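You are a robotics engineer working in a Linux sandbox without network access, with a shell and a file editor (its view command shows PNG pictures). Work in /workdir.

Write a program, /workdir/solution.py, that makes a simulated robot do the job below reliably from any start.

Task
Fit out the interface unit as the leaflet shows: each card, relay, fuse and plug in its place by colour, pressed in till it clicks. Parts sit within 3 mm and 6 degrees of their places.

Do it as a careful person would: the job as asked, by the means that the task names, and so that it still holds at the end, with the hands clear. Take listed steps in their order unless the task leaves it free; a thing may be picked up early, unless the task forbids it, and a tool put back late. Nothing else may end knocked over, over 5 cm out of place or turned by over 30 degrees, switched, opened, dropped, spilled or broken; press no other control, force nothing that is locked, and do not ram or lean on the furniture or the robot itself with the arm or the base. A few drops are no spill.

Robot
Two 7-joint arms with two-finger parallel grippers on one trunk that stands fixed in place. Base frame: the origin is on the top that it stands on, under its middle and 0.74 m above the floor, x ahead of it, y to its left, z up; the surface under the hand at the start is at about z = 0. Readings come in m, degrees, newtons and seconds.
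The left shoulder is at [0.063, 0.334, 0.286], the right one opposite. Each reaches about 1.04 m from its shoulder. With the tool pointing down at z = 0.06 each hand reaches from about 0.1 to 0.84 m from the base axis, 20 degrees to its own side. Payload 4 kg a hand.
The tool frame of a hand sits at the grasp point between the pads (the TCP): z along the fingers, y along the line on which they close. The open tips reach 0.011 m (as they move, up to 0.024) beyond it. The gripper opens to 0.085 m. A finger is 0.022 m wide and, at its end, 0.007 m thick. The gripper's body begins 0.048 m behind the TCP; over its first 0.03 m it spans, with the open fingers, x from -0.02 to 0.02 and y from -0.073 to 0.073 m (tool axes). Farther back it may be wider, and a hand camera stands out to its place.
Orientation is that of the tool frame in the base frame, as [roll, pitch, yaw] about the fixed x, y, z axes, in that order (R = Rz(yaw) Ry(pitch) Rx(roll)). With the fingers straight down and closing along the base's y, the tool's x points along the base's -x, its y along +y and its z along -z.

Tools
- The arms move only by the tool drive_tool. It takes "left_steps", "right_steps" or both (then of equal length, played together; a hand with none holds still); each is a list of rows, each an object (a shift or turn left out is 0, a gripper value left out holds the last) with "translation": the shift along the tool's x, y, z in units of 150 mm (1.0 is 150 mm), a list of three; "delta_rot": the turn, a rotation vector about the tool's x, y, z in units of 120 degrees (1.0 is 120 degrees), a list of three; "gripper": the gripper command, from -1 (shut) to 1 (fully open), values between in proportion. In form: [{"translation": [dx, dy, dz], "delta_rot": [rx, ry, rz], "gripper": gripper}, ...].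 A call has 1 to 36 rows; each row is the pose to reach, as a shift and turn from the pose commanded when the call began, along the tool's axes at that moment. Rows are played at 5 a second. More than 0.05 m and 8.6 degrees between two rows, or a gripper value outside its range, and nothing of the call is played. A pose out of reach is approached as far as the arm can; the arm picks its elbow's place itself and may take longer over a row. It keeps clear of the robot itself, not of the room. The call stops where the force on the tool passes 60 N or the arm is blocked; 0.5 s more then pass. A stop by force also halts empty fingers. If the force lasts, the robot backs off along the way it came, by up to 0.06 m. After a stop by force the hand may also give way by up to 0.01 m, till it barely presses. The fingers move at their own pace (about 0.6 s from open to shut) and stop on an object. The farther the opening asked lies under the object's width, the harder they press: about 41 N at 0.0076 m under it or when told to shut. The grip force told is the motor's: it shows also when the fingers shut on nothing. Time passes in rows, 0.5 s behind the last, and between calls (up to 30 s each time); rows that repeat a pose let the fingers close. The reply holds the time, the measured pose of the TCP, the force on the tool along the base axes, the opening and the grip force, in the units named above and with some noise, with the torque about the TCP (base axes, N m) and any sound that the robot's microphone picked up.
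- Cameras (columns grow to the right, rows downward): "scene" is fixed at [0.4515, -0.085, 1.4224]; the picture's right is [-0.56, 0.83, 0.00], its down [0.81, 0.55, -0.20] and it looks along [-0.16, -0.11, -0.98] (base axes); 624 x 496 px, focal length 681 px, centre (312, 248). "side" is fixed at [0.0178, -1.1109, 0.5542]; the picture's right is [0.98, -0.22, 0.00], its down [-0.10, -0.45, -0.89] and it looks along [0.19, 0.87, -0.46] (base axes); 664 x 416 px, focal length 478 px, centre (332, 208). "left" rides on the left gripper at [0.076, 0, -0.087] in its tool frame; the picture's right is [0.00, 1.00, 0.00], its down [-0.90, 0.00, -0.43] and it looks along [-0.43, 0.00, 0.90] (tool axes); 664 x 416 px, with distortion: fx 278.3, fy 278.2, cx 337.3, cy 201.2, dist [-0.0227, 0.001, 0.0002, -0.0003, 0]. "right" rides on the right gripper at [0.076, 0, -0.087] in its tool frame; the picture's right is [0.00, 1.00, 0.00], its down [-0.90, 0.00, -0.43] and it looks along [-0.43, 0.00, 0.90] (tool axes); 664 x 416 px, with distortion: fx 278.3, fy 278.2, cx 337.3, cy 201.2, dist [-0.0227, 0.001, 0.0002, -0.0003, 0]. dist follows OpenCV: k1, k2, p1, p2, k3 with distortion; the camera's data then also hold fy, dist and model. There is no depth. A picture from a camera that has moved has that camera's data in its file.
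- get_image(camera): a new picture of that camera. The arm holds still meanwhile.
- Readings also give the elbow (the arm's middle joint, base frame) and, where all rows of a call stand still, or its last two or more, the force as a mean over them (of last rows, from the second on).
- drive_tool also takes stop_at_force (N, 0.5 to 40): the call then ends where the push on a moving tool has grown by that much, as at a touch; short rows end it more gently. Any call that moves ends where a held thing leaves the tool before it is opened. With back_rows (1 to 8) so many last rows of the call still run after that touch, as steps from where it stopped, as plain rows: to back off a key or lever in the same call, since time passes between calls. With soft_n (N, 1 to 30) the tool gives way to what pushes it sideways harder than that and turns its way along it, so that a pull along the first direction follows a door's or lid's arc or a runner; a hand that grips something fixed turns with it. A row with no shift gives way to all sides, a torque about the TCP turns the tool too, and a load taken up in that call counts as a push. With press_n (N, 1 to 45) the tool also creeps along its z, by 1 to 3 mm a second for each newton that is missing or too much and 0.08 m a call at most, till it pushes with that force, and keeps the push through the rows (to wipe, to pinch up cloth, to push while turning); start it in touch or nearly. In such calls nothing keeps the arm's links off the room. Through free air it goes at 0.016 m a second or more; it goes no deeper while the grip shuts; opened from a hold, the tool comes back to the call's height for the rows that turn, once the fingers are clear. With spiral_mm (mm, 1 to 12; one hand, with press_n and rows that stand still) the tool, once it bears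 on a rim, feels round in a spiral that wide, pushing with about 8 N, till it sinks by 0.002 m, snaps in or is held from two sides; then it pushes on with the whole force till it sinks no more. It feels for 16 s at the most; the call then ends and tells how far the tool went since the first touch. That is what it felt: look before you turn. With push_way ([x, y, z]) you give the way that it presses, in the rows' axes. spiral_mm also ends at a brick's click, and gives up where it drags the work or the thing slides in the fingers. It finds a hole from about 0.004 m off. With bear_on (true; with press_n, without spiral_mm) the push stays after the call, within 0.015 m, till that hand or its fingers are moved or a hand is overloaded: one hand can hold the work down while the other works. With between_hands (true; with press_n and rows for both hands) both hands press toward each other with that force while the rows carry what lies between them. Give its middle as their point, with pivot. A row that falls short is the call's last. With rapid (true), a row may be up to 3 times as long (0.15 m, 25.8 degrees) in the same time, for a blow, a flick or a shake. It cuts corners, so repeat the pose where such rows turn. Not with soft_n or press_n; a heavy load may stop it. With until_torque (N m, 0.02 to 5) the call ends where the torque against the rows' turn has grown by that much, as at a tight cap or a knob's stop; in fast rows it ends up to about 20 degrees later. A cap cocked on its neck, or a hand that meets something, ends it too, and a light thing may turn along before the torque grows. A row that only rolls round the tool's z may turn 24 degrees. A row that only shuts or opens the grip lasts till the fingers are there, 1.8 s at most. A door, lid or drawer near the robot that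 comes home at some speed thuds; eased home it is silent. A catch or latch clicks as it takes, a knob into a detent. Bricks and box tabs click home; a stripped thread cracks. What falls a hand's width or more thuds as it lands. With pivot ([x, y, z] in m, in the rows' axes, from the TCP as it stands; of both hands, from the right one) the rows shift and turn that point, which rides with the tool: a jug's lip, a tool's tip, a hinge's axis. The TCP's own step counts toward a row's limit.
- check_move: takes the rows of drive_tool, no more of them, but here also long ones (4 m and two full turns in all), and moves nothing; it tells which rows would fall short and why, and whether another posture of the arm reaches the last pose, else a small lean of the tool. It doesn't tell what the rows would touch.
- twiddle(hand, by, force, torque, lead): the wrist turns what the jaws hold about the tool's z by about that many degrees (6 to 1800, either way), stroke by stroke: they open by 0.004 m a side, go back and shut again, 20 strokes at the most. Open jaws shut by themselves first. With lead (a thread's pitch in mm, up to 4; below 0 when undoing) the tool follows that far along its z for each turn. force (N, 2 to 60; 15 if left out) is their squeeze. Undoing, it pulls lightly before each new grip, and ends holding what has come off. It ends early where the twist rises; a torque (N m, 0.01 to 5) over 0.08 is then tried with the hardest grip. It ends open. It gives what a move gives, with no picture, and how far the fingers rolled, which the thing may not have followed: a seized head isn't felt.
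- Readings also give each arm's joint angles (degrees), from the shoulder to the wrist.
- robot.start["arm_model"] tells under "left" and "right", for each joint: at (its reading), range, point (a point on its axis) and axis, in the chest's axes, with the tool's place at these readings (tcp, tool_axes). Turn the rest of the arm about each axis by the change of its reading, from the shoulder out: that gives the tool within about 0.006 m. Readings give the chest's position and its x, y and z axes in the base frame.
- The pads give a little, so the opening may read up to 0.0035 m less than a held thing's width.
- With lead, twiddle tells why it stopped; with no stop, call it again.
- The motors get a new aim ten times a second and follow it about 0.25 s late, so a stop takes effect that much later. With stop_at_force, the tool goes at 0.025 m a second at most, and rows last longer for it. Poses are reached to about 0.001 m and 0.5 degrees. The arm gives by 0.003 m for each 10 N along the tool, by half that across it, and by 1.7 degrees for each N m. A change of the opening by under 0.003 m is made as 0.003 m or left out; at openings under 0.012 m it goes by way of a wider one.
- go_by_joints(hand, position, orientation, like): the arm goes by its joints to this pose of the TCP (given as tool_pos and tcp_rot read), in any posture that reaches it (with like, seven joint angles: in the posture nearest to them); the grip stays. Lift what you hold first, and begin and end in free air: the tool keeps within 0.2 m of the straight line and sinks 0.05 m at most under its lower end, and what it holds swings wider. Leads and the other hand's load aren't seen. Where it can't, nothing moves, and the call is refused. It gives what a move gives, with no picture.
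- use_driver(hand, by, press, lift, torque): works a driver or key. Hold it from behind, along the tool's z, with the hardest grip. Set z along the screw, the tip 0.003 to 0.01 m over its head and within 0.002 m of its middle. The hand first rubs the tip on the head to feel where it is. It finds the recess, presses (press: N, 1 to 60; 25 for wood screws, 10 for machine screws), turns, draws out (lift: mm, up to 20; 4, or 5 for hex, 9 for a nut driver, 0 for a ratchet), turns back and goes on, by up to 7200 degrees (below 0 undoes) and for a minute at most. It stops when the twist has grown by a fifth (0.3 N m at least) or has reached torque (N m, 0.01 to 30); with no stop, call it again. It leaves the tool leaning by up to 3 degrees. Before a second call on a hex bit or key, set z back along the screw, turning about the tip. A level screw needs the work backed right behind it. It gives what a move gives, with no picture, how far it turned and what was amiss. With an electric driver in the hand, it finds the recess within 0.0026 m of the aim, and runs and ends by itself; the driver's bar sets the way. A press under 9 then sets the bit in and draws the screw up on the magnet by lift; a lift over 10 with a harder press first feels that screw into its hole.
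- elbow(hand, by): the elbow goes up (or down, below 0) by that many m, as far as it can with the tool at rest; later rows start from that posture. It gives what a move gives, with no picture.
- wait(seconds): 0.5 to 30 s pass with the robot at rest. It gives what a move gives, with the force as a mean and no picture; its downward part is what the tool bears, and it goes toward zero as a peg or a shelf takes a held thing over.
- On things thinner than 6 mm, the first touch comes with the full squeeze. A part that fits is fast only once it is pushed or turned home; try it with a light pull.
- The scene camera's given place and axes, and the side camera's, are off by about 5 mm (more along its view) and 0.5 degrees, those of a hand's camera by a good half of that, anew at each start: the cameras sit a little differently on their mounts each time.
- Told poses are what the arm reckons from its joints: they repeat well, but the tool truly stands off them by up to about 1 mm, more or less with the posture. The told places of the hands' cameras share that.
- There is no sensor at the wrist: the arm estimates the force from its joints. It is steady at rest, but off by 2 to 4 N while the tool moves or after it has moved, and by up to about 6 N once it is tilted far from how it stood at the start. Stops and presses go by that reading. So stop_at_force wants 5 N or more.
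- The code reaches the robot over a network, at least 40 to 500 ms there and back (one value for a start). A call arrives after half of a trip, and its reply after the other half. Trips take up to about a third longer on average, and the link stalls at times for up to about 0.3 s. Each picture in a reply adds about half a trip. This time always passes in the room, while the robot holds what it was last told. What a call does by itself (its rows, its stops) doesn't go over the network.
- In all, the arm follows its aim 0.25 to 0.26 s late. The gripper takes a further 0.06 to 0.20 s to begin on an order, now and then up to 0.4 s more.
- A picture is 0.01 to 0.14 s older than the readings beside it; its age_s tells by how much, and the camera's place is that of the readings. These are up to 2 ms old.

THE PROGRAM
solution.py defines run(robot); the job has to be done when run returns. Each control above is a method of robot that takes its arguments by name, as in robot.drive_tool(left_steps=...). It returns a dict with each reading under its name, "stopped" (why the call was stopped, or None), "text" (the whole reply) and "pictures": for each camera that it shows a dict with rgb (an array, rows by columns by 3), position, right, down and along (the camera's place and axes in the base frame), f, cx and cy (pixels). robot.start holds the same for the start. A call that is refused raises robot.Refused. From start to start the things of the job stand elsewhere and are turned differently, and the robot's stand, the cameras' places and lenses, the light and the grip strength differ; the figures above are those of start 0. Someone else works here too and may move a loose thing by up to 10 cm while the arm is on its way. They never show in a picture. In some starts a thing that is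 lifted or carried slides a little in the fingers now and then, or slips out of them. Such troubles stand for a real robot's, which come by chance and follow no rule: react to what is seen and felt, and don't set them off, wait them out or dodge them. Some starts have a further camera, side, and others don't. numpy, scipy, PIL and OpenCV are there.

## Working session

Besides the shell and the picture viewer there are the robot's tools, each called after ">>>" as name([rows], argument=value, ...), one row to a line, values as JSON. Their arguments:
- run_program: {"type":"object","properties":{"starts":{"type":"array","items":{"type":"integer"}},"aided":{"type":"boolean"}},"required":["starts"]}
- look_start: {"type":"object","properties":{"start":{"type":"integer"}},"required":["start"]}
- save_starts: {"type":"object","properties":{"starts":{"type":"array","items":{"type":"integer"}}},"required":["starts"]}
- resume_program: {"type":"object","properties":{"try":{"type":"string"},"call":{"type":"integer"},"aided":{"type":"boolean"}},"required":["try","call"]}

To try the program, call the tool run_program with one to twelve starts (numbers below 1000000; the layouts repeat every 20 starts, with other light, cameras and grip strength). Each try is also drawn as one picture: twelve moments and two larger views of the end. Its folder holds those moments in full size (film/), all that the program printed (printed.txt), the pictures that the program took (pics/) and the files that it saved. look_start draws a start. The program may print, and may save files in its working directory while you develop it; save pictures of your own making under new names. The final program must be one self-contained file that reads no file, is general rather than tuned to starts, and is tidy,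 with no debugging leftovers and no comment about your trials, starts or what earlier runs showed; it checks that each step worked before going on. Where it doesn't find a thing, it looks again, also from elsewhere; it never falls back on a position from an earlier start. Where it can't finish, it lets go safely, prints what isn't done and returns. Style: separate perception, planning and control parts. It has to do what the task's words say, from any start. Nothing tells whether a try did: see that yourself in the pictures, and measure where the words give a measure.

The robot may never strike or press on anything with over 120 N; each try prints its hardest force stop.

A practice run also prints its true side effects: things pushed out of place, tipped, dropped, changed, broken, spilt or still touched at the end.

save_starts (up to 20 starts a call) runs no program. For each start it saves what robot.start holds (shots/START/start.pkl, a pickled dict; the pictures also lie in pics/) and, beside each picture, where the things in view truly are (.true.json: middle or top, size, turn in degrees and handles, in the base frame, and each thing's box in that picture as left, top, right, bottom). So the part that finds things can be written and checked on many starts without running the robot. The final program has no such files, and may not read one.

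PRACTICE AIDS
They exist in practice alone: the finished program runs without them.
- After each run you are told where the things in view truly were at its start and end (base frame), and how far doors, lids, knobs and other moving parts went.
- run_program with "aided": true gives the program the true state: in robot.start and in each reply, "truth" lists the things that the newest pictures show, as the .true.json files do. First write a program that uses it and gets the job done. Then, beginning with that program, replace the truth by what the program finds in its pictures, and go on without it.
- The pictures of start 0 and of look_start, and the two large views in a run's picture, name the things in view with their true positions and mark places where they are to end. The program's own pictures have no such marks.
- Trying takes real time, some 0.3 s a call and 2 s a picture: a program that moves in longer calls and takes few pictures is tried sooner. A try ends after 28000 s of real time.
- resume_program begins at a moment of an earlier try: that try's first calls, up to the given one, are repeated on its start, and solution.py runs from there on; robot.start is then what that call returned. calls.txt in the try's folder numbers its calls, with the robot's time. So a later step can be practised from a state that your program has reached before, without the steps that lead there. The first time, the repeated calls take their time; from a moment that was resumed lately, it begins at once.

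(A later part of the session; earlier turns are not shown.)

>>> run_program(starts=[223,224,225,226,227,228,229,230,232,236,237,240])

```text
start 223: the program ran to its end; ended at 815 s after 383 calls; force stops 0; side effects: none; picture: runs/047_start223/film.png
truly, at the start (base frame, m): red plug-in card middle [0.355, 0.546, 0.067], turned -86.0 degrees; white plug-in card middle [0.361, 0.466, 0.067], turned -86.0 degrees; yellow plug-in card middle [0.35, 0.626, 0.067], turned -86.0 degrees; green plug-in card middle [0.358, 0.506, 0.067], turned -86.0 degrees; blue plug-in card middle [0.352, 0.586, 0.067], turned -86.0 degrees; orange relay middle [0.332, -0.113, 0.03], turned -90.0 degrees; purple relay middle [0.399, -0.02, 0.011], turned -149.0 degrees; purple relay middle [0.332, -0.067, 0.03], turned -90.0 degrees; orange relay middle [0.337, -0.203, 0.011], turned 158.0 degrees; pink fuse middle [0.131, -0.204, 0.005], turned -148.0 degrees; teal fuse middle [0.131, -0.017, 0.005], turned -50.0 degrees; green terminal plug middle [0.181, 0.101, 0.008], turned -177.0 degrees; green terminal plug middle [0.101, -0.095, 0.008], turned 137.0 degrees; leaflet middle [0.581, -0.003, 0.133], turned -91.0 degrees; card holder middle [0.355, 0.548, 0.02], turned -86.0 degrees; relay holder middle [0.3, -0.09, 0.008], turned -90.0 degrees
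truly, at the end (base frame, m): red plug-in card middle [0.32, 0.361, 0.077], turned -90.0 degrees; white plug-in card middle [0.32, 0.335, 0.077], turned -90.0 degrees; yellow plug-in card middle [0.32, 0.31, 0.077], turned -90.0 degrees; green plug-in card middle [0.32, 0.285, 0.077], turned -90.0 degrees; blue plug-in card middle [0.32, 0.259, 0.077], turned -90.0 degrees; orange relay middle [0.354, 0.198, 0.047], turned -90.0 degrees; purple relay middle [0.354, 0.118, 0.047], turned -90.0 degrees; purple relay middle [0.354, 0.158, 0.047], turned -90.0 degrees; orange relay middle [0.354, 0.078, 0.047], turned -90.0 degrees; pink fuse middle [0.28, 0.198, 0.033], turned -90.0 degrees; teal fuse middle [0.28, 0.158, 0.033], turned -90.0 degrees; green terminal plug middle [0.28, 0.078, 0.032], turned -89.0 degrees; green terminal plug middle [0.28, 0.118, 0.032], turned -90.0 degrees
Done: every part has clicked in and shows in its place.

start 224: the program ran to its end; ended at 893 s after 394 calls; force stops 0; side effects: none; picture: runs/047_start224/film.png
truly, at the start (base frame, m): red plug-in card middle [0.214, 0.557, 0.067], turned -59.0 degrees; white plug-in card middle [0.255, 0.488, 0.067], turned -59.0 degrees; yellow plug-in card middle [0.173, 0.625, 0.067], turned -59.0 degrees; green plug-in card middle [0.235, 0.523, 0.067], turned -59.0 degrees; blue plug-in card middle [0.193, 0.591, 0.067], turned -59.0 degrees; orange relay middle [0.401, -0.091, 0.011], turned 72.0 degrees; purple relay middle [0.42, 0.002, 0.011], turned 76.0 degrees; purple relay middle [0.332, -0.067, 0.03], turned -90.0 degrees; orange relay middle [0.24, -0.288, 0.011], turned 100.0 degrees; pink fuse middle [0.218, -0.157, 0.005], turned 147.0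 degrees; teal fuse middle [0.268, -0.067, 0.022], turned -90.0 degrees; green terminal plug middle [0.121, 0.088, 0.008], turned 70.0 degrees; green terminal plug middle [0.268, -0.113, 0.022], turned -90.0 degrees; leaflet middle [0.573, 0.059, 0.133], turned -93.0 degrees; card holder middle [0.213, 0.558, 0.02], turned -59.0 degrees; relay holder middle [0.3, -0.09, 0.008], turned -90.0 degrees
truly, at the end (base frame, m): red plug-in card middle [0.32, 0.361, 0.077], turned -90.0 degrees; white plug-in card middle [0.32, 0.335, 0.077], turned -90.0 degrees; yellow plug-in card middle [0.32, 0.31, 0.077], turned -90.0 degrees; green plug-in card middle [0.32, 0.284, 0.077], turned -90.0 degrees; blue plug-in card middle [0.32, 0.259, 0.077], turned -90.0 degrees; orange relay middle [0.354, 0.078, 0.047], turned -90.0 degrees; purple relay middle [0.354, 0.118, 0.047], turned -90.0 degrees; purple relay middle [0.354, 0.158, 0.047], turned -90.0 degrees; orange relay middle [0.354, 0.198, 0.047], turned -90.0 degrees; pink fuse middle [0.28, 0.198, 0.033], turned -90.0 degrees; teal fuse middle [0.28, 0.158, 0.033], turned -90.0 degrees; green terminal plug middle [0.28, 0.078, 0.032], turned -90.0 degrees; green terminal plug middle [0.28, 0.118, 0.032], turned -90.0 degrees
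Done: every part has clicked in and shows in its place.

start 225: the program ran to its end; ended at 744 s after 351 calls; force stops 0; side effects: none; picture: runs/047_start225/film.png
truly, at the start (base frame, m): red plug-in card middle [0.431, 0.428, 0.067], turned -87.0 degrees; white plug-in card middle [0.435, 0.349, 0.067], turned -87.0 degrees; yellow plug-in card middle [0.426, 0.508, 0.067], turned -87.0 degrees; green plug-in card middle [0.433, 0.388, 0.067], turned -87.0 degrees; blue plug-in card middle [0.428, 0.468, 0.067], turned -87.0 degrees; orange relay middle [0.407, -0.206, 0.011], turned -165.0 degrees; purple relay middle [0.237, -0.102, 0.03], turned -76.0 degrees; purple relay middle [0.395, -0.114, 0.011], turned -97.0 degrees; orange relay middle [0.368, -0.318, 0.011], turned -75.0 degrees; pink fuse middle [0.208, -0.252, 0.022], turned -76.0 degrees; teal fuse middle [0.186, -0.162, 0.022], turned -76.0 degrees; green terminal plug middle [0.175, -0.118, 0.022], turned -76.0 degrees; green terminal plug middle [0.197, -0.207, 0.022], turned -76.0 degrees; leaflet middle [0.574, -0.095, 0.133], turned -89.0 degrees; card holder middle [0.431, 0.43, 0.02], turned -87.0 degrees; relay holder middle [0.223, -0.177, 0.008], turned -76.0 degrees
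truly, at the end (base frame, m): red plug-in card middle [0.32, 0.261, 0.077], turned -90.0 degrees; white plug-in card middle [0.32, 0.235, 0.077], turned -90.0 degrees; yellow plug-in card middle [0.32, 0.21, 0.077], turned -90.0 degrees; green plug-in card middle [0.32, 0.184, 0.077], turned -90.0 degrees; blue plug-in card middle [0.32, 0.159, 0.077], turned -90.0 degrees; orange relay middle [0.354, -0.022, 0.047], turned -90.0 degrees; purple relay middle [0.354, 0.058, 0.047], turned -90.0 degrees; purple relay middle [0.354, 0.018, 0.047], turned -90.0 degrees; orange relay middle [0.354, 0.098, 0.047], turned -91.0 degrees; pink fuse middle [0.28, 0.098, 0.033], turned -90.0 degrees; teal fuse middle [0.28, 0.058, 0.033], turned -91.0 degrees; green terminal plug middle [0.28, 0.018, 0.032], turned -90.0 degrees; green terminal plug middle [0.28, -0.022, 0.032], turned -91.0 degrees
Done: every part has clicked in and shows in its place.

start 226: the program ran to its end; ended at 908 s after 427 calls; force stops 0; side effects: none; picture: runs/047_start226/film.png
truly, at the start (base frame, m): red plug-in card middle [0.334, 0.45, 0.067], turned -109.0 degrees; white plug-in card middle [0.307, 0.374, 0.067], turned -109.0 degrees; yellow plug-in card middle [0.36, 0.525, 0.067], turned -109.0 degrees; green plug-in card middle [0.32, 0.412, 0.067], turned -109.0 degrees; blue plug-in card middle [0.347, 0.488, 0.067], turned -109.0 degrees; orange relay middle [0.447, -0.215, 0.011], turned -42.0 degrees; purple relay middle [0.144, -0.084, 0.03], turned -58.0 degrees; purple relay middle [0.33, -0.073, 0.011], turned -58.0 degrees; orange relay middle [0.339, -0.273, 0.011], turned -24.0 degrees; pink fuse middle [0.163, -0.235, 0.022],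 turned -58.0 degrees; teal fuse middle [0.114, -0.157, 0.022], turned -58.0 degrees; green terminal plug middle [0.09, -0.118, 0.022], turned -58.0 degrees; green terminal plug middle [0.138, -0.196, 0.022], turned -58.0 degrees; leaflet middle [0.543, 0.079, 0.133], turned -95.0 degrees; card holder middle [0.334, 0.451, 0.02], turned -109.0 degrees; relay holder middle [0.153, -0.159, 0.008], turned -58.0 degrees
truly, at the end (base frame, m): red plug-in card middle [0.27, 0.311, 0.077], turned -90.0 degrees; white plug-in card middle [0.27, 0.286, 0.077], turned -90.0 degrees; yellow plug-in card middle [0.27, 0.26, 0.077], turned -90.0 degrees; green plug-in card middle [0.27, 0.234, 0.077], turned -90.0 degrees; blue plug-in card middle [0.27, 0.209, 0.077], turned -90.0 degrees; orange relay middle [0.304, 0.148, 0.047], turned -90.0 degrees; purple relay middle [0.304, 0.108, 0.047], turned -90.0 degrees; purple relay middle [0.304, 0.068, 0.047], turned -91.0 degrees; orange relay middle [0.304, 0.028, 0.047], turned -90.0 degrees; pink fuse middle [0.23, 0.148, 0.033], turned -89.0 degrees; teal fuse middle [0.23, 0.108, 0.033], turned -90.0 degrees; green terminal plug middle [0.23, 0.068, 0.032], turned -90.0 degrees; green terminal plug middle [0.23, 0.028, 0.032], turned -90.0 degrees
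Setback: the fingers did not close properly on the orange relay.
Done: every part has clicked in and shows in its place.

start 227: the program ran to its end; ended at 985 s after 387 calls; force stops 0; side effects: none; picture: runs/047_start227/film.png
truly, at the start (base frame, m): red plug-in card middle [0.204, 0.124, 0.067], turned -115.0 degrees; white plug-in card middle [0.17, 0.051, 0.067], turned -115.0 degrees; yellow plug-in card middle [0.238, 0.196, 0.067], turned -115.0 degrees; green plug-in card middle [0.187, 0.088, 0.067], turned -115.0 degrees; blue plug-in card middle [0.221, 0.16, 0.067], turned -115.0 degrees; orange relay middle [0.285, -0.496, 0.03], turned -120.0 degrees; purple relay middle [0.416, -0.4, 0.011], turned -85.0 degrees; purple relay middle [0.308, -0.456, 0.03], turned -120.0 degrees; orange relay middle [0.438, -0.568, 0.011], turned 42.0 degrees; pink fuse middle [0.201, -0.624, 0.005], turned -67.0 degrees; teal fuse middle [0.252, -0.425, 0.022], turned -120.0 degrees; green terminal plug middle [0.275, -0.385, 0.022], turned -120.0 degrees; green terminal plug middle [0.23, -0.465, 0.022], turned -120.0 degrees; relay holder middle [0.269, -0.461, 0.008], turned -120.0 degrees; leaflet middle [0.592, -0.322, 0.133], turned -93.0 degrees
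truly, at the end (base frame, m): red plug-in card middle [0.32, -0.039, 0.077], turned -90.0 degrees; white plug-in card middle [0.32, -0.065, 0.077], turned -90.0 degrees; yellow plug-in card middle [0.32, -0.09, 0.077], turned -90.0 degrees; green plug-in card middle [0.32, -0.115, 0.077], turned -90.0 degrees; blue plug-in card middle [0.32, -0.141, 0.077], turned -90.0 degrees; orange relay middle [0.354, -0.202, 0.047], turned -90.0 degrees; purple relay middle [0.354, -0.282, 0.047], turned -90.0 degrees; purple relay middle [0.354, -0.242, 0.047], turned -90.0 degrees; orange relay middle [0.354, -0.322, 0.047], turned -90.0 degrees; pink fuse middle [0.28, -0.202, 0.033], turned -90.0 degrees; teal fuse middle [0.28, -0.242, 0.033], turned -90.0 degrees; green terminal plug middle [0.28, -0.282, 0.032], turned -90.0 degrees; green terminal plug middle [0.28, -0.322, 0.032], turned -90.0 degrees
Done: every part has clicked in and shows in its place.

start 228: the program ran to its end; ended at 780 s after 370 calls; force stops 0; side effects: none; picture: runs/047_start228/film.png
truly, at the start (base frame, m): red plug-in card middle [0.206, 0.153, 0.067], turned -117.0 degrees; white plug-in card middle [0.169, 0.082, 0.067], turned -117.0 degrees; yellow plug-in card middle [0.243, 0.224, 0.067], turned -117.0 degrees; green plug-in card middle [0.187, 0.117, 0.067], turned -117.0 degrees; blue plug-in card middle [0.224, 0.188, 0.067], turned -117.0 degrees; orange relay middle [0.357, -0.508, 0.03], turned -90.0 degrees; purple relay middle [0.357, -0.416, 0.03], turned -90.0 degrees; purple relay middle [0.357, -0.462, 0.03], turned -90.0 degrees; orange relay middle [0.336, -0.648, 0.011], turned -70.0 degrees; pink fuse middle [0.217, -0.551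, 0.005], turned -45.0 degrees; teal fuse middle [0.122, -0.381, 0.005], turned 95.0 degrees; green terminal plug middle [0.217, -0.426, 0.008], turned -134.0 degrees; green terminal plug middle [0.293, -0.508, 0.022], turned -90.0 degrees; leaflet middle [0.536, -0.432, 0.133], turned -82.0 degrees; relay holder middle [0.325, -0.485, 0.008], turned -90.0 degrees
truly, at the end (base frame, m): red plug-in card middle [0.32, -0.039, 0.077], turned -90.0 degrees; white plug-in card middle [0.32, -0.064, 0.077], turned -90.0 degrees; yellow plug-in card middle [0.32, -0.09, 0.077], turned -90.0 degrees; green plug-in card middle [0.32, -0.115, 0.077], turned -90.0 degrees; blue plug-in card middle [0.32, -0.141, 0.077], turned -90.0 degrees; orange relay middle [0.354, -0.202, 0.047], turned -89.0 degrees; purple relay middle [0.354, -0.282, 0.047], turned -90.0 degrees; purple relay middle [0.354, -0.242, 0.047], turned -90.0 degrees; orange relay middle [0.354, -0.322, 0.047], turned -90.0 degrees; pink fuse middle [0.28, -0.202, 0.033], turned -90.0 degrees; teal fuse middle [0.28, -0.242, 0.033], turned -90.0 degrees; green terminal plug middle [0.28, -0.322, 0.033], turned -90.0 degrees; green terminal plug middle [0.28, -0.282, 0.033], turned -90.0 degrees
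Done: every part has clicked in and shows in its place.

start 229: the program ran to its end; ended at 787 s after 386 calls; force stops 0; side effects: none; picture: runs/047_start229/film.png
truly, at the start (base frame, m): red plug-in card middle [0.34, 0.414, 0.067], turned -67.0 degrees; white plug-in card middle [0.371, 0.341, 0.067], turned -67.0 degrees; yellow plug-in card middle [0.308, 0.488, 0.067], turned -67.0 degrees; green plug-in card middle [0.355, 0.377, 0.067], turned -67.0 degrees; blue plug-in card middle [0.324, 0.451, 0.067], turned -67.0 degrees; orange relay middle [0.434, -0.267, 0.011], turned 126.0 degrees; purple relay middle [0.332, -0.121, 0.03], turned -90.0 degrees; purple relay middle [0.406, -0.194, 0.011], turned -107.0 degrees; orange relay middle [0.378, -0.337, 0.011], turned -33.0 degrees; pink fuse middle [0.27, -0.325, 0.005], turned 143.0 degrees; teal fuse middle [0.268, -0.167, 0.022], turned -90.0 degrees; green terminal plug middle [0.111, -0.012, 0.008], turned -13.0 degrees; green terminal plug middle [0.268, -0.213, 0.022], turned -90.0 degrees; leaflet middle [0.58, -0.039, 0.133], turned -92.0 degrees; card holder middle [0.339, 0.416, 0.02], turned -67.0 degrees; relay holder middle [0.3, -0.19, 0.008], turned -90.0 degrees
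truly, at the end (base frame, m): red plug-in card middle [0.32, 0.261, 0.077], turned -90.0 degrees; white plug-in card middle [0.32, 0.235, 0.077], turned -90.0 degrees; yellow plug-in card middle [0.32, 0.21, 0.077], turned -90.0 degrees; green plug-in card middle [0.32, 0.184, 0.077], turned -90.0 degrees; blue plug-in card middle [0.32, 0.159, 0.077], turned -90.0 degrees; orange relay middle [0.354, 0.098, 0.047], turned -90.0 degrees; purple relay middle [0.354, 0.058, 0.047], turned -89.0 degrees; purple relay middle [0.354, 0.018, 0.047], turned -89.0 degrees; orange relay middle [0.354, -0.022, 0.047], turned -90.0 degrees; pink fuse middle [0.28, 0.098, 0.033], turned -89.0 degrees; teal fuse middle [0.28, 0.058, 0.033], turned -90.0 degrees; green terminal plug middle [0.28, -0.022, 0.032], turned -90.0 degrees; green terminal plug middle [0.28, 0.018, 0.032], turned -89.0 degrees
Done: every part has clicked in and shows in its place.

start 230: the program ran to its end; ended at 980 s after 407 calls; force stops 0; side effects: none; picture: runs/047_start230/film.png
truly, at the start (base frame, m): red plug-in card middle [0.227, 0.461, 0.067], turned -67.0 degrees; white plug-in card middle [0.258, 0.387, 0.067], turned -67.0 degrees; yellow plug-in card middle [0.196, 0.535, 0.067], turned -67.0 degrees; green plug-in card middle [0.243, 0.424, 0.067], turned -67.0 degrees; blue plug-in card middle [0.212, 0.498, 0.067], turned -67.0 degrees; orange relay middle [0.441, -0.154, 0.011], turned 87.0 degrees; purple relay middle [0.332, -0.121, 0.03], turned -90.0 degrees; purple relay middle [0.332, -0.167, 0.03], turned -90.0 degrees; orange relay middle [0.45, -0.262, 0.011], turned -118.0 degrees; pink fuse middle [0.108, -0.248, 0.005], turned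 39.0 degrees; teal fuse middle [0.109, -0.123, 0.005], turned -116.0 degrees; green terminal plug middle [0.098, -0.034, 0.008], turned -42.0 degrees; green terminal plug middle [0.268, -0.213, 0.022], turned -90.0 degrees; leaflet middle [0.59, 0.043, 0.133], turned -90.0 degrees; card holder middle [0.227, 0.462, 0.02], turned -67.0 degrees; relay holder middle [0.3, -0.19, 0.008], turned -90.0 degrees
truly, at the end (base frame, m): red plug-in card middle [0.32, 0.261, 0.077], turned -90.0 degrees; white plug-in card middle [0.32, 0.235, 0.077], turned -90.0 degrees; yellow plug-in card middle [0.32, 0.21, 0.077], turned -90.0 degrees; green plug-in card middle [0.32, 0.184, 0.077], turned -90.0 degrees; blue plug-in card middle [0.32, 0.159, 0.077], turned -90.0 degrees; orange relay middle [0.354, 0.098, 0.047], turned -90.0 degrees; purple relay middle [0.354, 0.058, 0.047], turned -90.0 degrees; purple relay middle [0.354, 0.018, 0.047], turned -90.0 degrees; orange relay middle [0.354, -0.022, 0.047], turned -90.0 degrees; pink fuse middle [0.28, 0.098, 0.033], turned -90.0 degrees; teal fuse middle [0.28, 0.058, 0.033], turned -90.0 degrees; green terminal plug middle [0.28, -0.022, 0.032], turned -90.0 degrees; green terminal plug middle [0.28, 0.018, 0.032], turned -90.0 degrees
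Done: every part has clicked in and shows in its place.

start 232: the program ran to its end; ended at 949 s after 421 calls; force stops 0; side effects: none; picture: runs/047_start232/film.png
truly, at the start (base frame, m): red plug-in card middle [0.261, 0.371, 0.067], turned -96.0 degrees; white plug-in card middle [0.252, 0.291, 0.067], turned -96.0 degrees; yellow plug-in card middle [0.269, 0.45, 0.067], turned -96.0 degrees; green plug-in card middle [0.257, 0.331, 0.067], turned -96.0 degrees; blue plug-in card middle [0.265, 0.411, 0.067], turned -96.0 degrees; orange relay middle [0.334, -0.293, 0.011], turned 101.0 degrees; purple relay middle [0.368, -0.159, 0.011], turned 12.0 degrees; purple relay middle [0.264, -0.169, 0.03], turned -94.0 degrees; orange relay middle [0.393, -0.258, 0.011], turned -146.0 degrees; pink fuse middle [0.168, -0.377, 0.005], turned 134.0 degrees; teal fuse middle [0.2, -0.164, 0.022], turned -94.0 degrees; green terminal plug middle [0.204, -0.118, 0.022], turned -94.0 degrees; green terminal plug middle [0.197, -0.21, 0.022], turned -94.0 degrees; leaflet middle [0.582, -0.121, 0.133], turned -90.0 degrees; relay holder middle [0.23, -0.189, 0.008], turned -94.0 degrees; card holder middle [0.261, 0.373, 0.02], turned -96.0 degrees
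truly, at the end (base frame, m): red plug-in card middle [0.32, 0.211, 0.084], turned -90.0 degrees; white plug-in card middle [0.32, 0.185, 0.077], turned -90.0 degrees; yellow plug-in card middle [0.32, 0.16, 0.077], turned -90.0 degrees; green plug-in card middle [0.32, 0.135, 0.077], turned -90.0 degrees; blue plug-in card middle [0.32, 0.109, 0.077], turned -90.0 degrees; orange relay middle [0.354, 0.048, 0.047], turned -90.0 degrees; purple relay middle [0.354, -0.032, 0.047], turned -90.0 degrees; purple relay middle [0.354, 0.008, 0.047], turned -89.0 degrees; orange relay middle [0.354, -0.072, 0.047], turned -90.0 degrees; pink fuse middle [0.28, 0.048, 0.033], turned -90.0 degrees; teal fuse middle [0.28, 0.008, 0.033], turned -90.0 degrees; green terminal plug middle [0.28, -0.032, 0.032], turned -90.0 degrees; green terminal plug middle [0.28, -0.072, 0.032], turned -90.0 degrees
Setback: the white card has slipped out of the fingers.
Done: every part has clicked in and shows in its place.

start 236: the program ran to its end; ended at 924 s after 424 calls; force stops 0; side effects: none; picture: runs/047_start236/film.png
truly, at the start (base frame, m): red plug-in card middle [0.179, 0.103, 0.067], turned -72.0 degrees; white plug-in card middle [0.204, 0.026, 0.067], turned -72.0 degrees; yellow plug-in card middle [0.155, 0.179, 0.067], turned -72.0 degrees; green plug-in card middle [0.192, 0.065, 0.067], turned -72.0 degrees; blue plug-in card middle [0.167, 0.141, 0.067], turned -72.0 degrees; orange relay middle [0.41, -0.495, 0.011], turned 70.0 degrees; purple relay middle [0.41, -0.418, 0.011], turned -122.0 degrees; purple relay middle [0.332, -0.467, 0.03], turned -90.0 degrees; orange relay middle [0.493, -0.56, 0.011], turned -45.0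 degrees; pink fuse middle [0.427, -0.599, 0.005], turned 15.0 degrees; teal fuse middle [0.089, -0.448, 0.005], turned 19.0 degrees; green terminal plug middle [0.268, -0.421, 0.022], turned -90.0 degrees; green terminal plug middle [0.268, -0.513, 0.022], turned -90.0 degrees; leaflet middle [0.587, -0.299, 0.133], turned -94.0 degrees; relay holder middle [0.3, -0.49, 0.008], turned -90.0 degrees
truly, at the end (base frame, m): red plug-in card middle [0.32, -0.039, 0.077], turned -90.0 degrees; white plug-in card middle [0.32, -0.065, 0.077], turned -90.0 degrees; yellow plug-in card middle [0.32, -0.09, 0.077], turned -90.0 degrees; green plug-in card middle [0.32, -0.115, 0.077], turned -90.0 degrees; blue plug-in card middle [0.32, -0.141, 0.077], turned -90.0 degrees; orange relay middle [0.354, -0.202, 0.047], turned -90.0 degrees; purple relay middle [0.354, -0.282, 0.047], turned -90.0 degrees; purple relay middle [0.354, -0.242, 0.047], turned -90.0 degrees; orange relay middle [0.354, -0.322, 0.047], turned -90.0 degrees; pink fuse middle [0.28, -0.202, 0.033], turned -90.0 degrees; teal fuse middle [0.28, -0.242, 0.033], turned -90.0 degrees; green terminal plug middle [0.28, -0.322, 0.032], turned -90.0 degrees; green terminal plug middle [0.28, -0.282, 0.032], turned -90.0 degrees
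Setback: the blue card has slipped out of the fingers.
Done: every part has clicked in and shows in its place.

start 237: the program ran to its end; ended at 891 s after 394 calls; force stops 0; side effects: none; picture: runs/047_start237/film.png
truly, at the start (base frame, m): red plug-in card middle [0.225, 0.327, 0.067], turned -114.0 degrees; white plug-in card middle [0.192, 0.254, 0.067], turned -114.0 degrees; yellow plug-in card middle [0.258, 0.4, 0.067], turned -114.0 degrees; green plug-in card middle [0.209, 0.291, 0.067], turned -114.0 degrees; blue plug-in card middle [0.241, 0.364, 0.067], turned -114.0 degrees; orange relay middle [0.329, -0.27, 0.03], turned -88.0 degrees; purple relay middle [0.326, -0.178, 0.03], turned -88.0 degrees; purple relay middle [0.327, -0.224, 0.03], turned -88.0 degrees; orange relay middle [0.404, -0.298, 0.011], turned -65.0 degrees; pink fuse middle [0.279, -0.378, 0.005], turned 10.0 degrees; teal fuse middle [0.145, -0.313, 0.005], turned 103.0 degrees; green terminal plug middle [0.132, -0.211, 0.008], turned 125.0 degrees; green terminal plug middle [0.265, -0.271, 0.022], turned -88.0 degrees; leaflet middle [0.571, -0.199, 0.133], turned -85.0 degrees; relay holder middle [0.296, -0.247, 0.008], turned -88.0 degrees; card holder middle [0.226, 0.329, 0.02], turned -114.0 degrees
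truly, at the end (base frame, m): red plug-in card middle [0.32, 0.161, 0.077], turned -90.0 degrees; white plug-in card middle [0.32, 0.136, 0.077], turned -90.0 degrees; yellow plug-in card middle [0.32, 0.11, 0.077], turned -90.0 degrees; green plug-in card middle [0.32, 0.085, 0.077], turned -90.0 degrees; blue plug-in card middle [0.32, 0.059, 0.077], turned -90.0 degrees; orange relay middle [0.354, -0.002, 0.047], turned -90.0 degrees; purple relay middle [0.354, -0.042, 0.047], turned -89.0 degrees; purple relay middle [0.354, -0.082, 0.047], turned -90.0 degrees; orange relay middle [0.354, -0.122, 0.047], turned -89.0 degrees; pink fuse middle [0.28, -0.002, 0.033], turned -90.0 degrees; teal fuse middle [0.28, -0.042, 0.033], turned -90.0 degrees; green terminal plug middle [0.28, -0.122, 0.032], turned -90.0 degrees; green terminal plug middle [0.28, -0.082, 0.032], turned -91.0 degrees
Done: every part has clicked in and shows in its place.

start 240: the program ran to its end; ended at 828 s after 362 calls; force stops 0; side effects: none; picture: runs/047_start240/film.png
truly, at the start (base frame, m): red plug-in card middle [0.176, -0.005, 0.067], turned -100.0 degrees; white plug-in card middle [0.163, -0.084, 0.067], turned -100.0 degrees; yellow plug-in card middle [0.19, 0.074, 0.067], turned -100.0 degrees; green plug-in card middle [0.169, -0.044, 0.067], turned -100.0 degrees; blue plug-in card middle [0.183, 0.034, 0.067], turned -100.0 degrees; orange relay middle [0.363, -0.489, 0.03], turned -86.0 degrees; purple relay middle [0.357, -0.397, 0.03], turned -86.0 degrees; purple relay middle [0.36, -0.443, 0.03], turned -86.0 degrees; orange relay middle [0.391, -0.653, 0.011], turned 77.0 degrees; pink fuse middle [0.146, -0.535,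 0.005], turned 64.0 degrees; teal fuse middle [0.296, -0.448, 0.022], turned -86.0 degrees; green terminal plug middle [0.203, -0.379, 0.008], turned 142.0 degrees; green terminal plug middle [0.202, -0.488, 0.008], turned 117.0 degrees; relay holder middle [0.33, -0.468, 0.008], turned -86.0 degrees; leaflet middle [0.595, -0.299, 0.133], turned -87.0 degrees
truly, at the end (base frame, m): red plug-in card middle [0.32, -0.039, 0.077], turned -90.0 degrees; white plug-in card middle [0.32, -0.065, 0.077], turned -90.0 degrees; yellow plug-in card middle [0.32, -0.09, 0.077], turned -90.0 degrees; green plug-in card middle [0.32, -0.116, 0.077], turned -90.0 degrees; blue plug-in card middle [0.32, -0.141, 0.077], turned -90.0 degrees; orange relay middle [0.354, -0.202, 0.047], turned -90.0 degrees; purple relay middle [0.354, -0.282, 0.047], turned -90.0 degrees; purple relay middle [0.354, -0.242, 0.047], turned -89.0 degrees; orange relay middle [0.354, -0.322, 0.047], turned -90.0 degrees; pink fuse middle [0.28, -0.202, 0.033], turned -91.0 degrees; teal fuse middle [0.28, -0.242, 0.033], turned -89.0 degrees; green terminal plug middle [0.28, -0.322, 0.033], turned -90.0 degrees; green terminal plug middle [0.28, -0.282, 0.032], turned -90.0 degrees
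Done: every part has clicked in and shows in its place.
```

```bash
cd /workdir && sed -n '/socket 0/,/socket 3/p' runs/047_start232/log.txt | cut -c1-200; grep inplace runs/047_start232/log.txt | head -20; grep -E "locate|rack" runs/047_start232/log.txt | head -4
```

```text
 165.0 #52 == socket 0 red card  right  cost 1.7 grip 1.4 w 30 tilt 17/15 cam+0.3 [319.9 210.8] cpu 44
 180.0 #59 refit red card sup 0.69 agr 0.95 seen 0.80 moved [-0.6 -1.4 -0.  -0.   0.  -0.1] truth None
 192.1 #65 held red card sup 0.77 agr 0.70 seen 0.76 moved [-1.2  0.4  4.3 -0.1 -0.3 -0. ] truth None
 192.1 #65  sight [-0.4  0.5 -0.1]
 202.5 #69   press 18.0  [ 0.1  0.3 -7.7] z 154.2 F [-4.5, -5.4, 16.6] w 30.0 None 
 205.1 #70   press 36.0  [ -0.5   1.7 -10.2] z 144.0 F [-7.2, -11.1, 35.4] w 30.0 snap 
 208.5 #72   move short [-1.   1.1 25. ] ang 0.7
 209.7 #73 == socket 1 white card  right  cost 1.3 grip 1.1 w 30 tilt 7/5 cam+0.1 [319.9 185.4] cpu 46
 214.4 #76 refit white card sup 0.70 agr 0.83 seen 0.78 moved [ 0.2 -1.7 -0.  -0.   0.  -0.2] truth None
 221.8 #80    drive_tool heard None stopped in row 5 (right hand): the held thing left the tool; the commanded pose is now the measured one
 223.4 #81 >>> Setback: the white card has slipped out of the fingers.
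 264.3 #96 locate (array([ 487.8, -119.5]), np.float64(-89.9))
 264.3 #96 locate (array([260.4, 368.6]), np.float64(-96.2))
 264.3 #96 locate (array([ 232.3, -187.5]), np.float64(-94.1))
 275.3 #98 rack -96 [('yellow', -96), ('blue', -96), ('green', -96), ('white', -96)]
 283.4 #101 holder -94 ['purple relay', 'green plug', 'teal fuse', 'green plug']
 283.4 #101 spots ('orange',) 5 [ 334 -283   12] [ 385 -256   12]
 292.8 #105 identify orange relay 2 [ 334.8 -284. ] ['0.71/0.94', '0.43/0.85'] None
 301.6 #107 identify orange relay 2 [ 385.8 -256.9] ['0.64/0.87', '0.24/0.74'] None
 301.6 #107 spots ('purple',) 8 [ 364 -151   12] [ 397 -163   12]
 307.0 #109 identify purple relay 2 [ 364.6 -151.9] ['0.67/0.94', '0.27/0.83', '0.21/0.83'] None
 307.0 #109 spots ('pink',) 9 [ 172 -377   12] [ -42 -491   12]
 320.1 #113 identify pink fuse 2 [ 173.  -377.3] ['0.72/0.88', '0.25/0.78'] None
 320.1 #113 SURVEYED missing []
 320.1 #113 == socket 1 white card  left  cost 2.2 grip 1.0 w 30 tilt 2/0 cam+0.0 [319.9 185.4] cpu 73
 331.3 #117 refit white card sup 0.66 agr 0.76 seen 0.78 moved [ 1.  -0.3  0.   0.   0.  -0.1] truth None
 341.6 #123 held white card sup 0.51 agr 0.60 seen 0.82 moved [ 0.3  0.8  0.4 -0.1  2.8 -0.1] truth None
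 341.6 #123  sight [ 0.2  0.2 -0.1]
 351.4 #127   press 18.0  [-0.1  0.3 -3.1] z 152.1 F [-4.6, 7.9, 16.9] w 30.0 None 
 368.2 #128   press 36.0 3 [ 1.4 -1.5  0.3] z 152.4 F [0.7, -0.8, 7.0] w 30.0 None 
 385.0 #129   press 36.0 3 [ 2.5  1.5 -0.4] z 152.0 F [-4.4, -2.0, 3.4] w 30.0 None 
 401.9 #130   press 36.0 5 [-1.3 -1.3  0.2] z 152.2 F [-3.8, 2.1, 5.8] w 30.0 None 
 405.0 #131    drive_tool heard pop 
 405.0 #132 held white card sup 0.58 agr 0.78 seen 0.82 moved [-0.1  0.3  2.9 -0.1 -1.   0.2] truth None
 405.0 #132  sight [ 0.2  0.  -0. ]
 414.7 #136   press 18.0  [-0.2 -0.2 -7.1] z 150.6 F [-4.8, 2.1, 17.6] w 30.0 None 
 417.4 #137   press 36.0  [-0.9 -0.4 -4.9] z 145.7 F [-9.4, 4.0, 37.0] w 30.0 snap 
 421.4 #139   move short [-1.3 -0.1 13.2] ang 0.0
 422.4 #140 == socket 2 yellow card  left  cost 1.8 grip 1.0 w 30 tilt 2/0 cam+0.0 [320. 160.] cpu 76
 429.1 #143 refit yellow card sup 0.66 agr 0.90 seen 0.78 moved [-0.1 -1.3 -0.  -0.  -0.   0. ] truth None
 442.9 #150 held yellow card sup 0.56 agr 0.83 seen 0.81 moved [-0.  -0.   0.2  0.1 -0.9 -0.1] truth None
 442.9 #150  sight [ 0.1  0.  -0. ]
 452.4 #154   press 18.0  [ 0.5  0.  -6.9] z 148.7 F [-4.3, 2.4, 17.7] w 30.0 None 
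 455.0 #155   press 36.0  [-0.1 -0.1 -4.2] z 144.5 F [-7.6, 4.9, 35.4] w 30.0 snap 
 459.0 #157   move short [-0.1  0.2 13.6] ang 0.1
 460.0 #158 == socket 3 green card  right  cost 1.5 grip 1.3 w 30 tilt 12/10 cam+0.2 [320.  134.6] cpu 78
 937.6 #417 inplace True red card sup 0.72 agr 0.84 seen 1.00 1.2 0.3
 937.6 #417 inplace True white card sup 0.69 agr 0.68 seen 1.00 1.6 0.1
 937.6 #417 inplace True yellow card sup 0.69 agr 0.82 seen 0.78 1.1 0.3
 937.6 #417 inplace True green card sup 0.70 agr 0.77 seen 0.73 1.3 0.2
 937.6 #417 inplace True blue card sup 0.71 agr 0.78 seen 0.57 1.5 0.3
 937.6 #417 inplace True orange relay sup 0.71 agr 0.74 seen 0.67 0.6 0.4
 937.6 #417 inplace True purple relay sup 0.70 agr 0.59 seen 0.74 0.7 0.3
 937.6 #417 inplace True purple relay sup 0.71 agr 0.88 seen 0.73 0.5 0.4
 937.6 #417 inplace True orange relay sup 0.69 agr 0.87 seen 0.69 0.5 0.3
 937.6 #417 inplace False pink fuse sup 0.00 agr 0.00 seen 0.00 0.0 0.0
 937.6 #417 inplace False teal fuse sup 0.00 agr 0.00 seen 0.00 0.0 0.0
 937.6 #417 inplace False green plug sup 0.18 agr 0.00 seen 0.03 0.1 0.0
 937.6 #417 inplace False green plug sup 0.00 agr 0.00 seen 0.00 0.0 0.0
 943.2 #419 inplace True pink fuse sup 0.96 agr 1.00 seen 1.00 0.5 0.1
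 943.2 #419 inplace True teal fuse sup 0.82 agr 1.00 seen 1.00 0.2 0.4
 943.2 #419 inplace True green plug sup 0.77 agr 0.88 seen 1.00 0.4 0.2
 943.2 #419 inplace True green plug sup 0.73 agr 0.97 seen 0.90 0.2 0.3
  95.1 #31 locate (array([ 487.2, -120. ]), np.float64(-90.0))
  95.1 #31 locate (array([261.9, 370. ]), np.float64(-96.3))
  95.1 #31 locate (array([ 231.4, -189.1]), np.float64(-94.2))
 107.1 #33 rack -96 [('yellow', -96), ('blue', -96), ('red', -96), ('green', -96), ('white', -96)]
```

```bash
cd /workdir && ls dev dev/src && wc -l dev/src/*.py && grep -l pop runs/*/log.txt; cat dev/src/40_arm.py
```

```text
dev:
alltruth.py
b.py
build.py
c114.py
c2.py
c3.py
c4.py
cage.par
cal.pkl
cam.py
collect.py
d.py
dbg.py
dd.py
drops.py
e.py
exp1.py
exp2.py
exp3.py
exp4.py
exp5.py
fit0.py
h0.py
h1.py
h10.py
h2.py
h3.py
h4.py
h5.py
h6.py
h7.py
h8.py
h9.py
hcard.pkl
inject.py
k.py
lean.py
lib0.py
loose.pkl
m_cage.py
m_unit.py
mont.py
pv.py
res.py
s112.py
s2.py
sat.py
sheet.py
slides.py
sol.py
solution_016.py
src
src_bak_030
src_bak_032
src_bak_035
src_bak_044
sum.sh
t.py
t2.py
th.py
tp.py
truth.py
ts.py
unit.par
w.py
x1.py
x2.py
x3.py
x4.py
x5.py
xlib.py

dev/src:
00_head.py
10_models.py
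20_view.py
21_colour.py
22_fit.py
23_find.py
30_kin.py
32_look.py
33_grip.py
40_arm.py
41_crew.py
42_survey.py
50_job.py
   213 dev/src/00_head.py
   213 dev/src/10_models.py
    80 dev/src/20_view.py
   170 dev/src/21_colour.py
   112 dev/src/22_fit.py
   263 dev/src/23_find.py
   163 dev/src/30_kin.py
    41 dev/src/32_look.py
   245 dev/src/33_grip.py
   168 dev/src/40_arm.py
   155 dev/src/41_crew.py
   146 dev/src/42_survey.py
   102 dev/src/50_job.py
  2071 total
runs/047_start232/log.txt
# ======================================================================================================================
# Control: one arm
# ======================================================================================================================

TOUCH = 9.0         # N, at which a descent stops
LIGHT_PUSH = 18.0   # N, which a part bears on the rim of its socket without turning in the fingers
TOP_PUSH = 26.0     # N, which rights a part that has clicked in aslant
PUSH = 36.0
FIRM_PUSH = 45.0
SEAT_TOLERANCE = 3.0


class Setback(Exception):
    """A step did not work out; the bench has to be looked at again before the next attempt."""


class NoView(Setback):
    """A place cannot be looked at."""


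class Hazard(Exception):
    """It is not safe to go on."""


@dataclass
class Load:
    part: Part          # with the pose from which it was taken
    grip: np.ndarray    # the tool's pose in the part's frame, as last seen
    width: float


def row_of(step):
    return {"translation": (step[:3] / 150).tolist(), "delta_rot": (step[3:] / 120).tolist()}


class Arm:
    """One arm with its hand and camera, driven in this program's units."""

    def __init__(self, robot, side):
        self.robot, self.side = robot, side
        start = robot.start
        chest = pose_of(np.array(start["chest axes"], float).T, 1000 * np.array(start["chest position"]))
        self.kinematics = Kinematics(start["arm_model"][side], chest)
        self.camera = Camera.of(start["pictures"][side])
        self.load = None     # what the fingers hold
        self.unit = None     # the unit's pose as this arm and its camera make it out
        self.bumps = 0       # how often it has run into something unforeseen
        self.read(start)

    def read(self, reply):
        """Takes in the readings of a reply. If the load has gone, the hand lifts off whatever is below it."""
        rotation = Rotation.from_euler("xyz", reply[f"{self.side}_tcp_rot"], degrees=True).as_matrix()
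        self.pose = pose_of(rotation, 1000 * np.array(reply[f"{self.side}_tool_pos"]))
        self.posture = np.array(reply[f"{self.side}_joint angles"], float)
        self.opening = 1000 * reply[f"{self.side}_grip_width"]
        if self.load and self.opening < self.load.width - 4:
            part, self.load = self.load.part, None
            self.rise(50)
            raise Setback(f"the {part} has slipped out of the fingers")
        return reply

    @property
    def level(self):
        return self.pose[2, 3]

    @property
    def parking(self):
        return parked_like(self.posture)

    @property
    def is_parked(self):
        return difference(self.pose, self.kinematics.tool(PARKED))[0] < 25

    def stands_as_in(self, posture):
        """Whether the tool and the links are where the posture puts them; joints that are in line may differ."""
        tools, links = self.kinematics.forward([self.posture, posture])
        return max(difference(*tools)) < 4 and np.abs(links[0] - links[1])[:, :3, 3].max() < 30

    def drive(self, rows, **options):
        try:
            return self.read(self.robot.drive_tool(**{f"{self.side}_steps": rows}, **options))
        except self.robot.Refused as refusal:
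            raise Setback(f"a move of the {self.side} arm was refused: {refusal}") from refusal

    def picture(self):
        picture = self.robot.get_image(camera=self.side)["pictures"][self.side]
        return View(self.camera, picture["rgb"], camera_pose(picture), self.pose, self.opening)

    def swing(self, posture):
        """Moves the joints evenly to a posture. Tells whether the arm kept to the postures that were meant."""
        legs = int(np.abs(posture - self.posture)[:6].max() / 50) + 1
        for step in np.linspace(self.posture, posture, legs + 1)[1:]:
            pose = self.kinematics.tool(step)
            angles = Rotation.from_matrix(pose[:3, :3]).as_euler("xyz", degrees=True)
            try:
                self.check_way(self.read(self.robot.go_by_joints(hand=self.side, position=(pose[:3, 3] / 1000).tolist(),
                                                                 orientation=angles.tolist(), like=step.tolist())))
            except self.robot.Refused:
                self.trace(step)
            if np.abs(self.posture - step).max() > 25:
                return False
        return True

    def trace(self, posture):
        """Leads the tool along the curve that it would take if the joints moved evenly to the posture."""
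        count = int(np.abs(posture - self.posture) @ (2, 2, 2, 2, 1, 1, 1) / 5) + 2
        curve = self.kinematics.forward(np.linspace(self.posture, posture, count))[0]
        for first in range(0, count - 1, 36):
            steps = inverse(curve[first]) @ curve[first + 1:first + 37]
            self.check_way(self.drive([row_of(twist_of(step)) for step in steps]))

    def check_way(self, reply):
        if reply["stopped"]:
            self.bumps += "held thing" not in reply["stopped"]
            raise (Setback if self.bumps < 3 else Hazard)(f"the {self.side} arm was stopped on its way")

    def move(self, pose, stride=20.0, **options):
        """Moves the tool along a straight line. Tells whether it arrived."""
        step = twist_of(inverse(self.pose) @ pose)
        count = min(int(max(np.linalg.norm(step[:3]) / stride, np.linalg.norm(step[3:]) / 4)) + 1, 36)
        reply = self.drive([row_of(step * (i + 1) / count) for i in range(count)], **options)
        distance, angle = difference(self.pose, pose)
        return not reply["stopped"] and distance < 2.5 and angle < 1.5

    def descend(self, pose):
        """Moves gently, up to a touch that is felt twice. Tells whether it arrived."""
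        return any(self.move(pose, 5, stop_at_force=TOUCH) for _ in range(2))

    def rise(self, height):
        """Moves straight up, in two goes where a push has left the commanded pose lower than the tool."""
        goal = raised(self.pose, height)
        if not self.move(goal, 12):
            self.move(goal, 12)

    def press(self, force, **options):
        """Pushes straight down with that force. Tells whether something clicked."""
        reply = self.drive([{}] * 10, press_n=force, push_way=(-self.pose[2, :3]).tolist(), **options)
        return "snap" in reply.get("heard", "")

    def push_in(self, goal):
        """Lowers the load into a socket and presses it home, where the tool is at the goal. Tells whether it clicked.

        On the rim of the socket it feels around for the opening; a load that catches well above it is not forced.
        """
        kind = self.load.part.kind
        rim = goal[2, 3] + kind.foot
        self.move(raised(goal, kind.entry + 18))
        if self.descend(raised(goal, kind.entry + 3)):
            self.descend(raised(goal, kind.foot + 2))
        if self.press(LIGHT_PUSH) or (self.level < rim - 3 and self.press(PUSH)):
            return True
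        for reach, force in ((3, PUSH), (3, PUSH), (5, FIRM_PUSH)):
            if self.level < rim + 16 and self.press(PUSH, spiral_mm=reach):
                return True
            if self.level < rim - 2.5 and self.press(force):
                return True
        return False

    def open_to(self, opening):
        if abs(opening - self.opening) > 1.5:
            self.drive([{"gripper": float(np.clip(2 * opening / FULL_OPENING - 1, -1, 1))}])

    def hand(self):
        """The hand and what it holds, in the tool's frame."""
        held = self.load.part.kind.solids.at(inverse(self.load.grip)) if self.load else Solids()
        return hand_bulk(self.opening) + held
```

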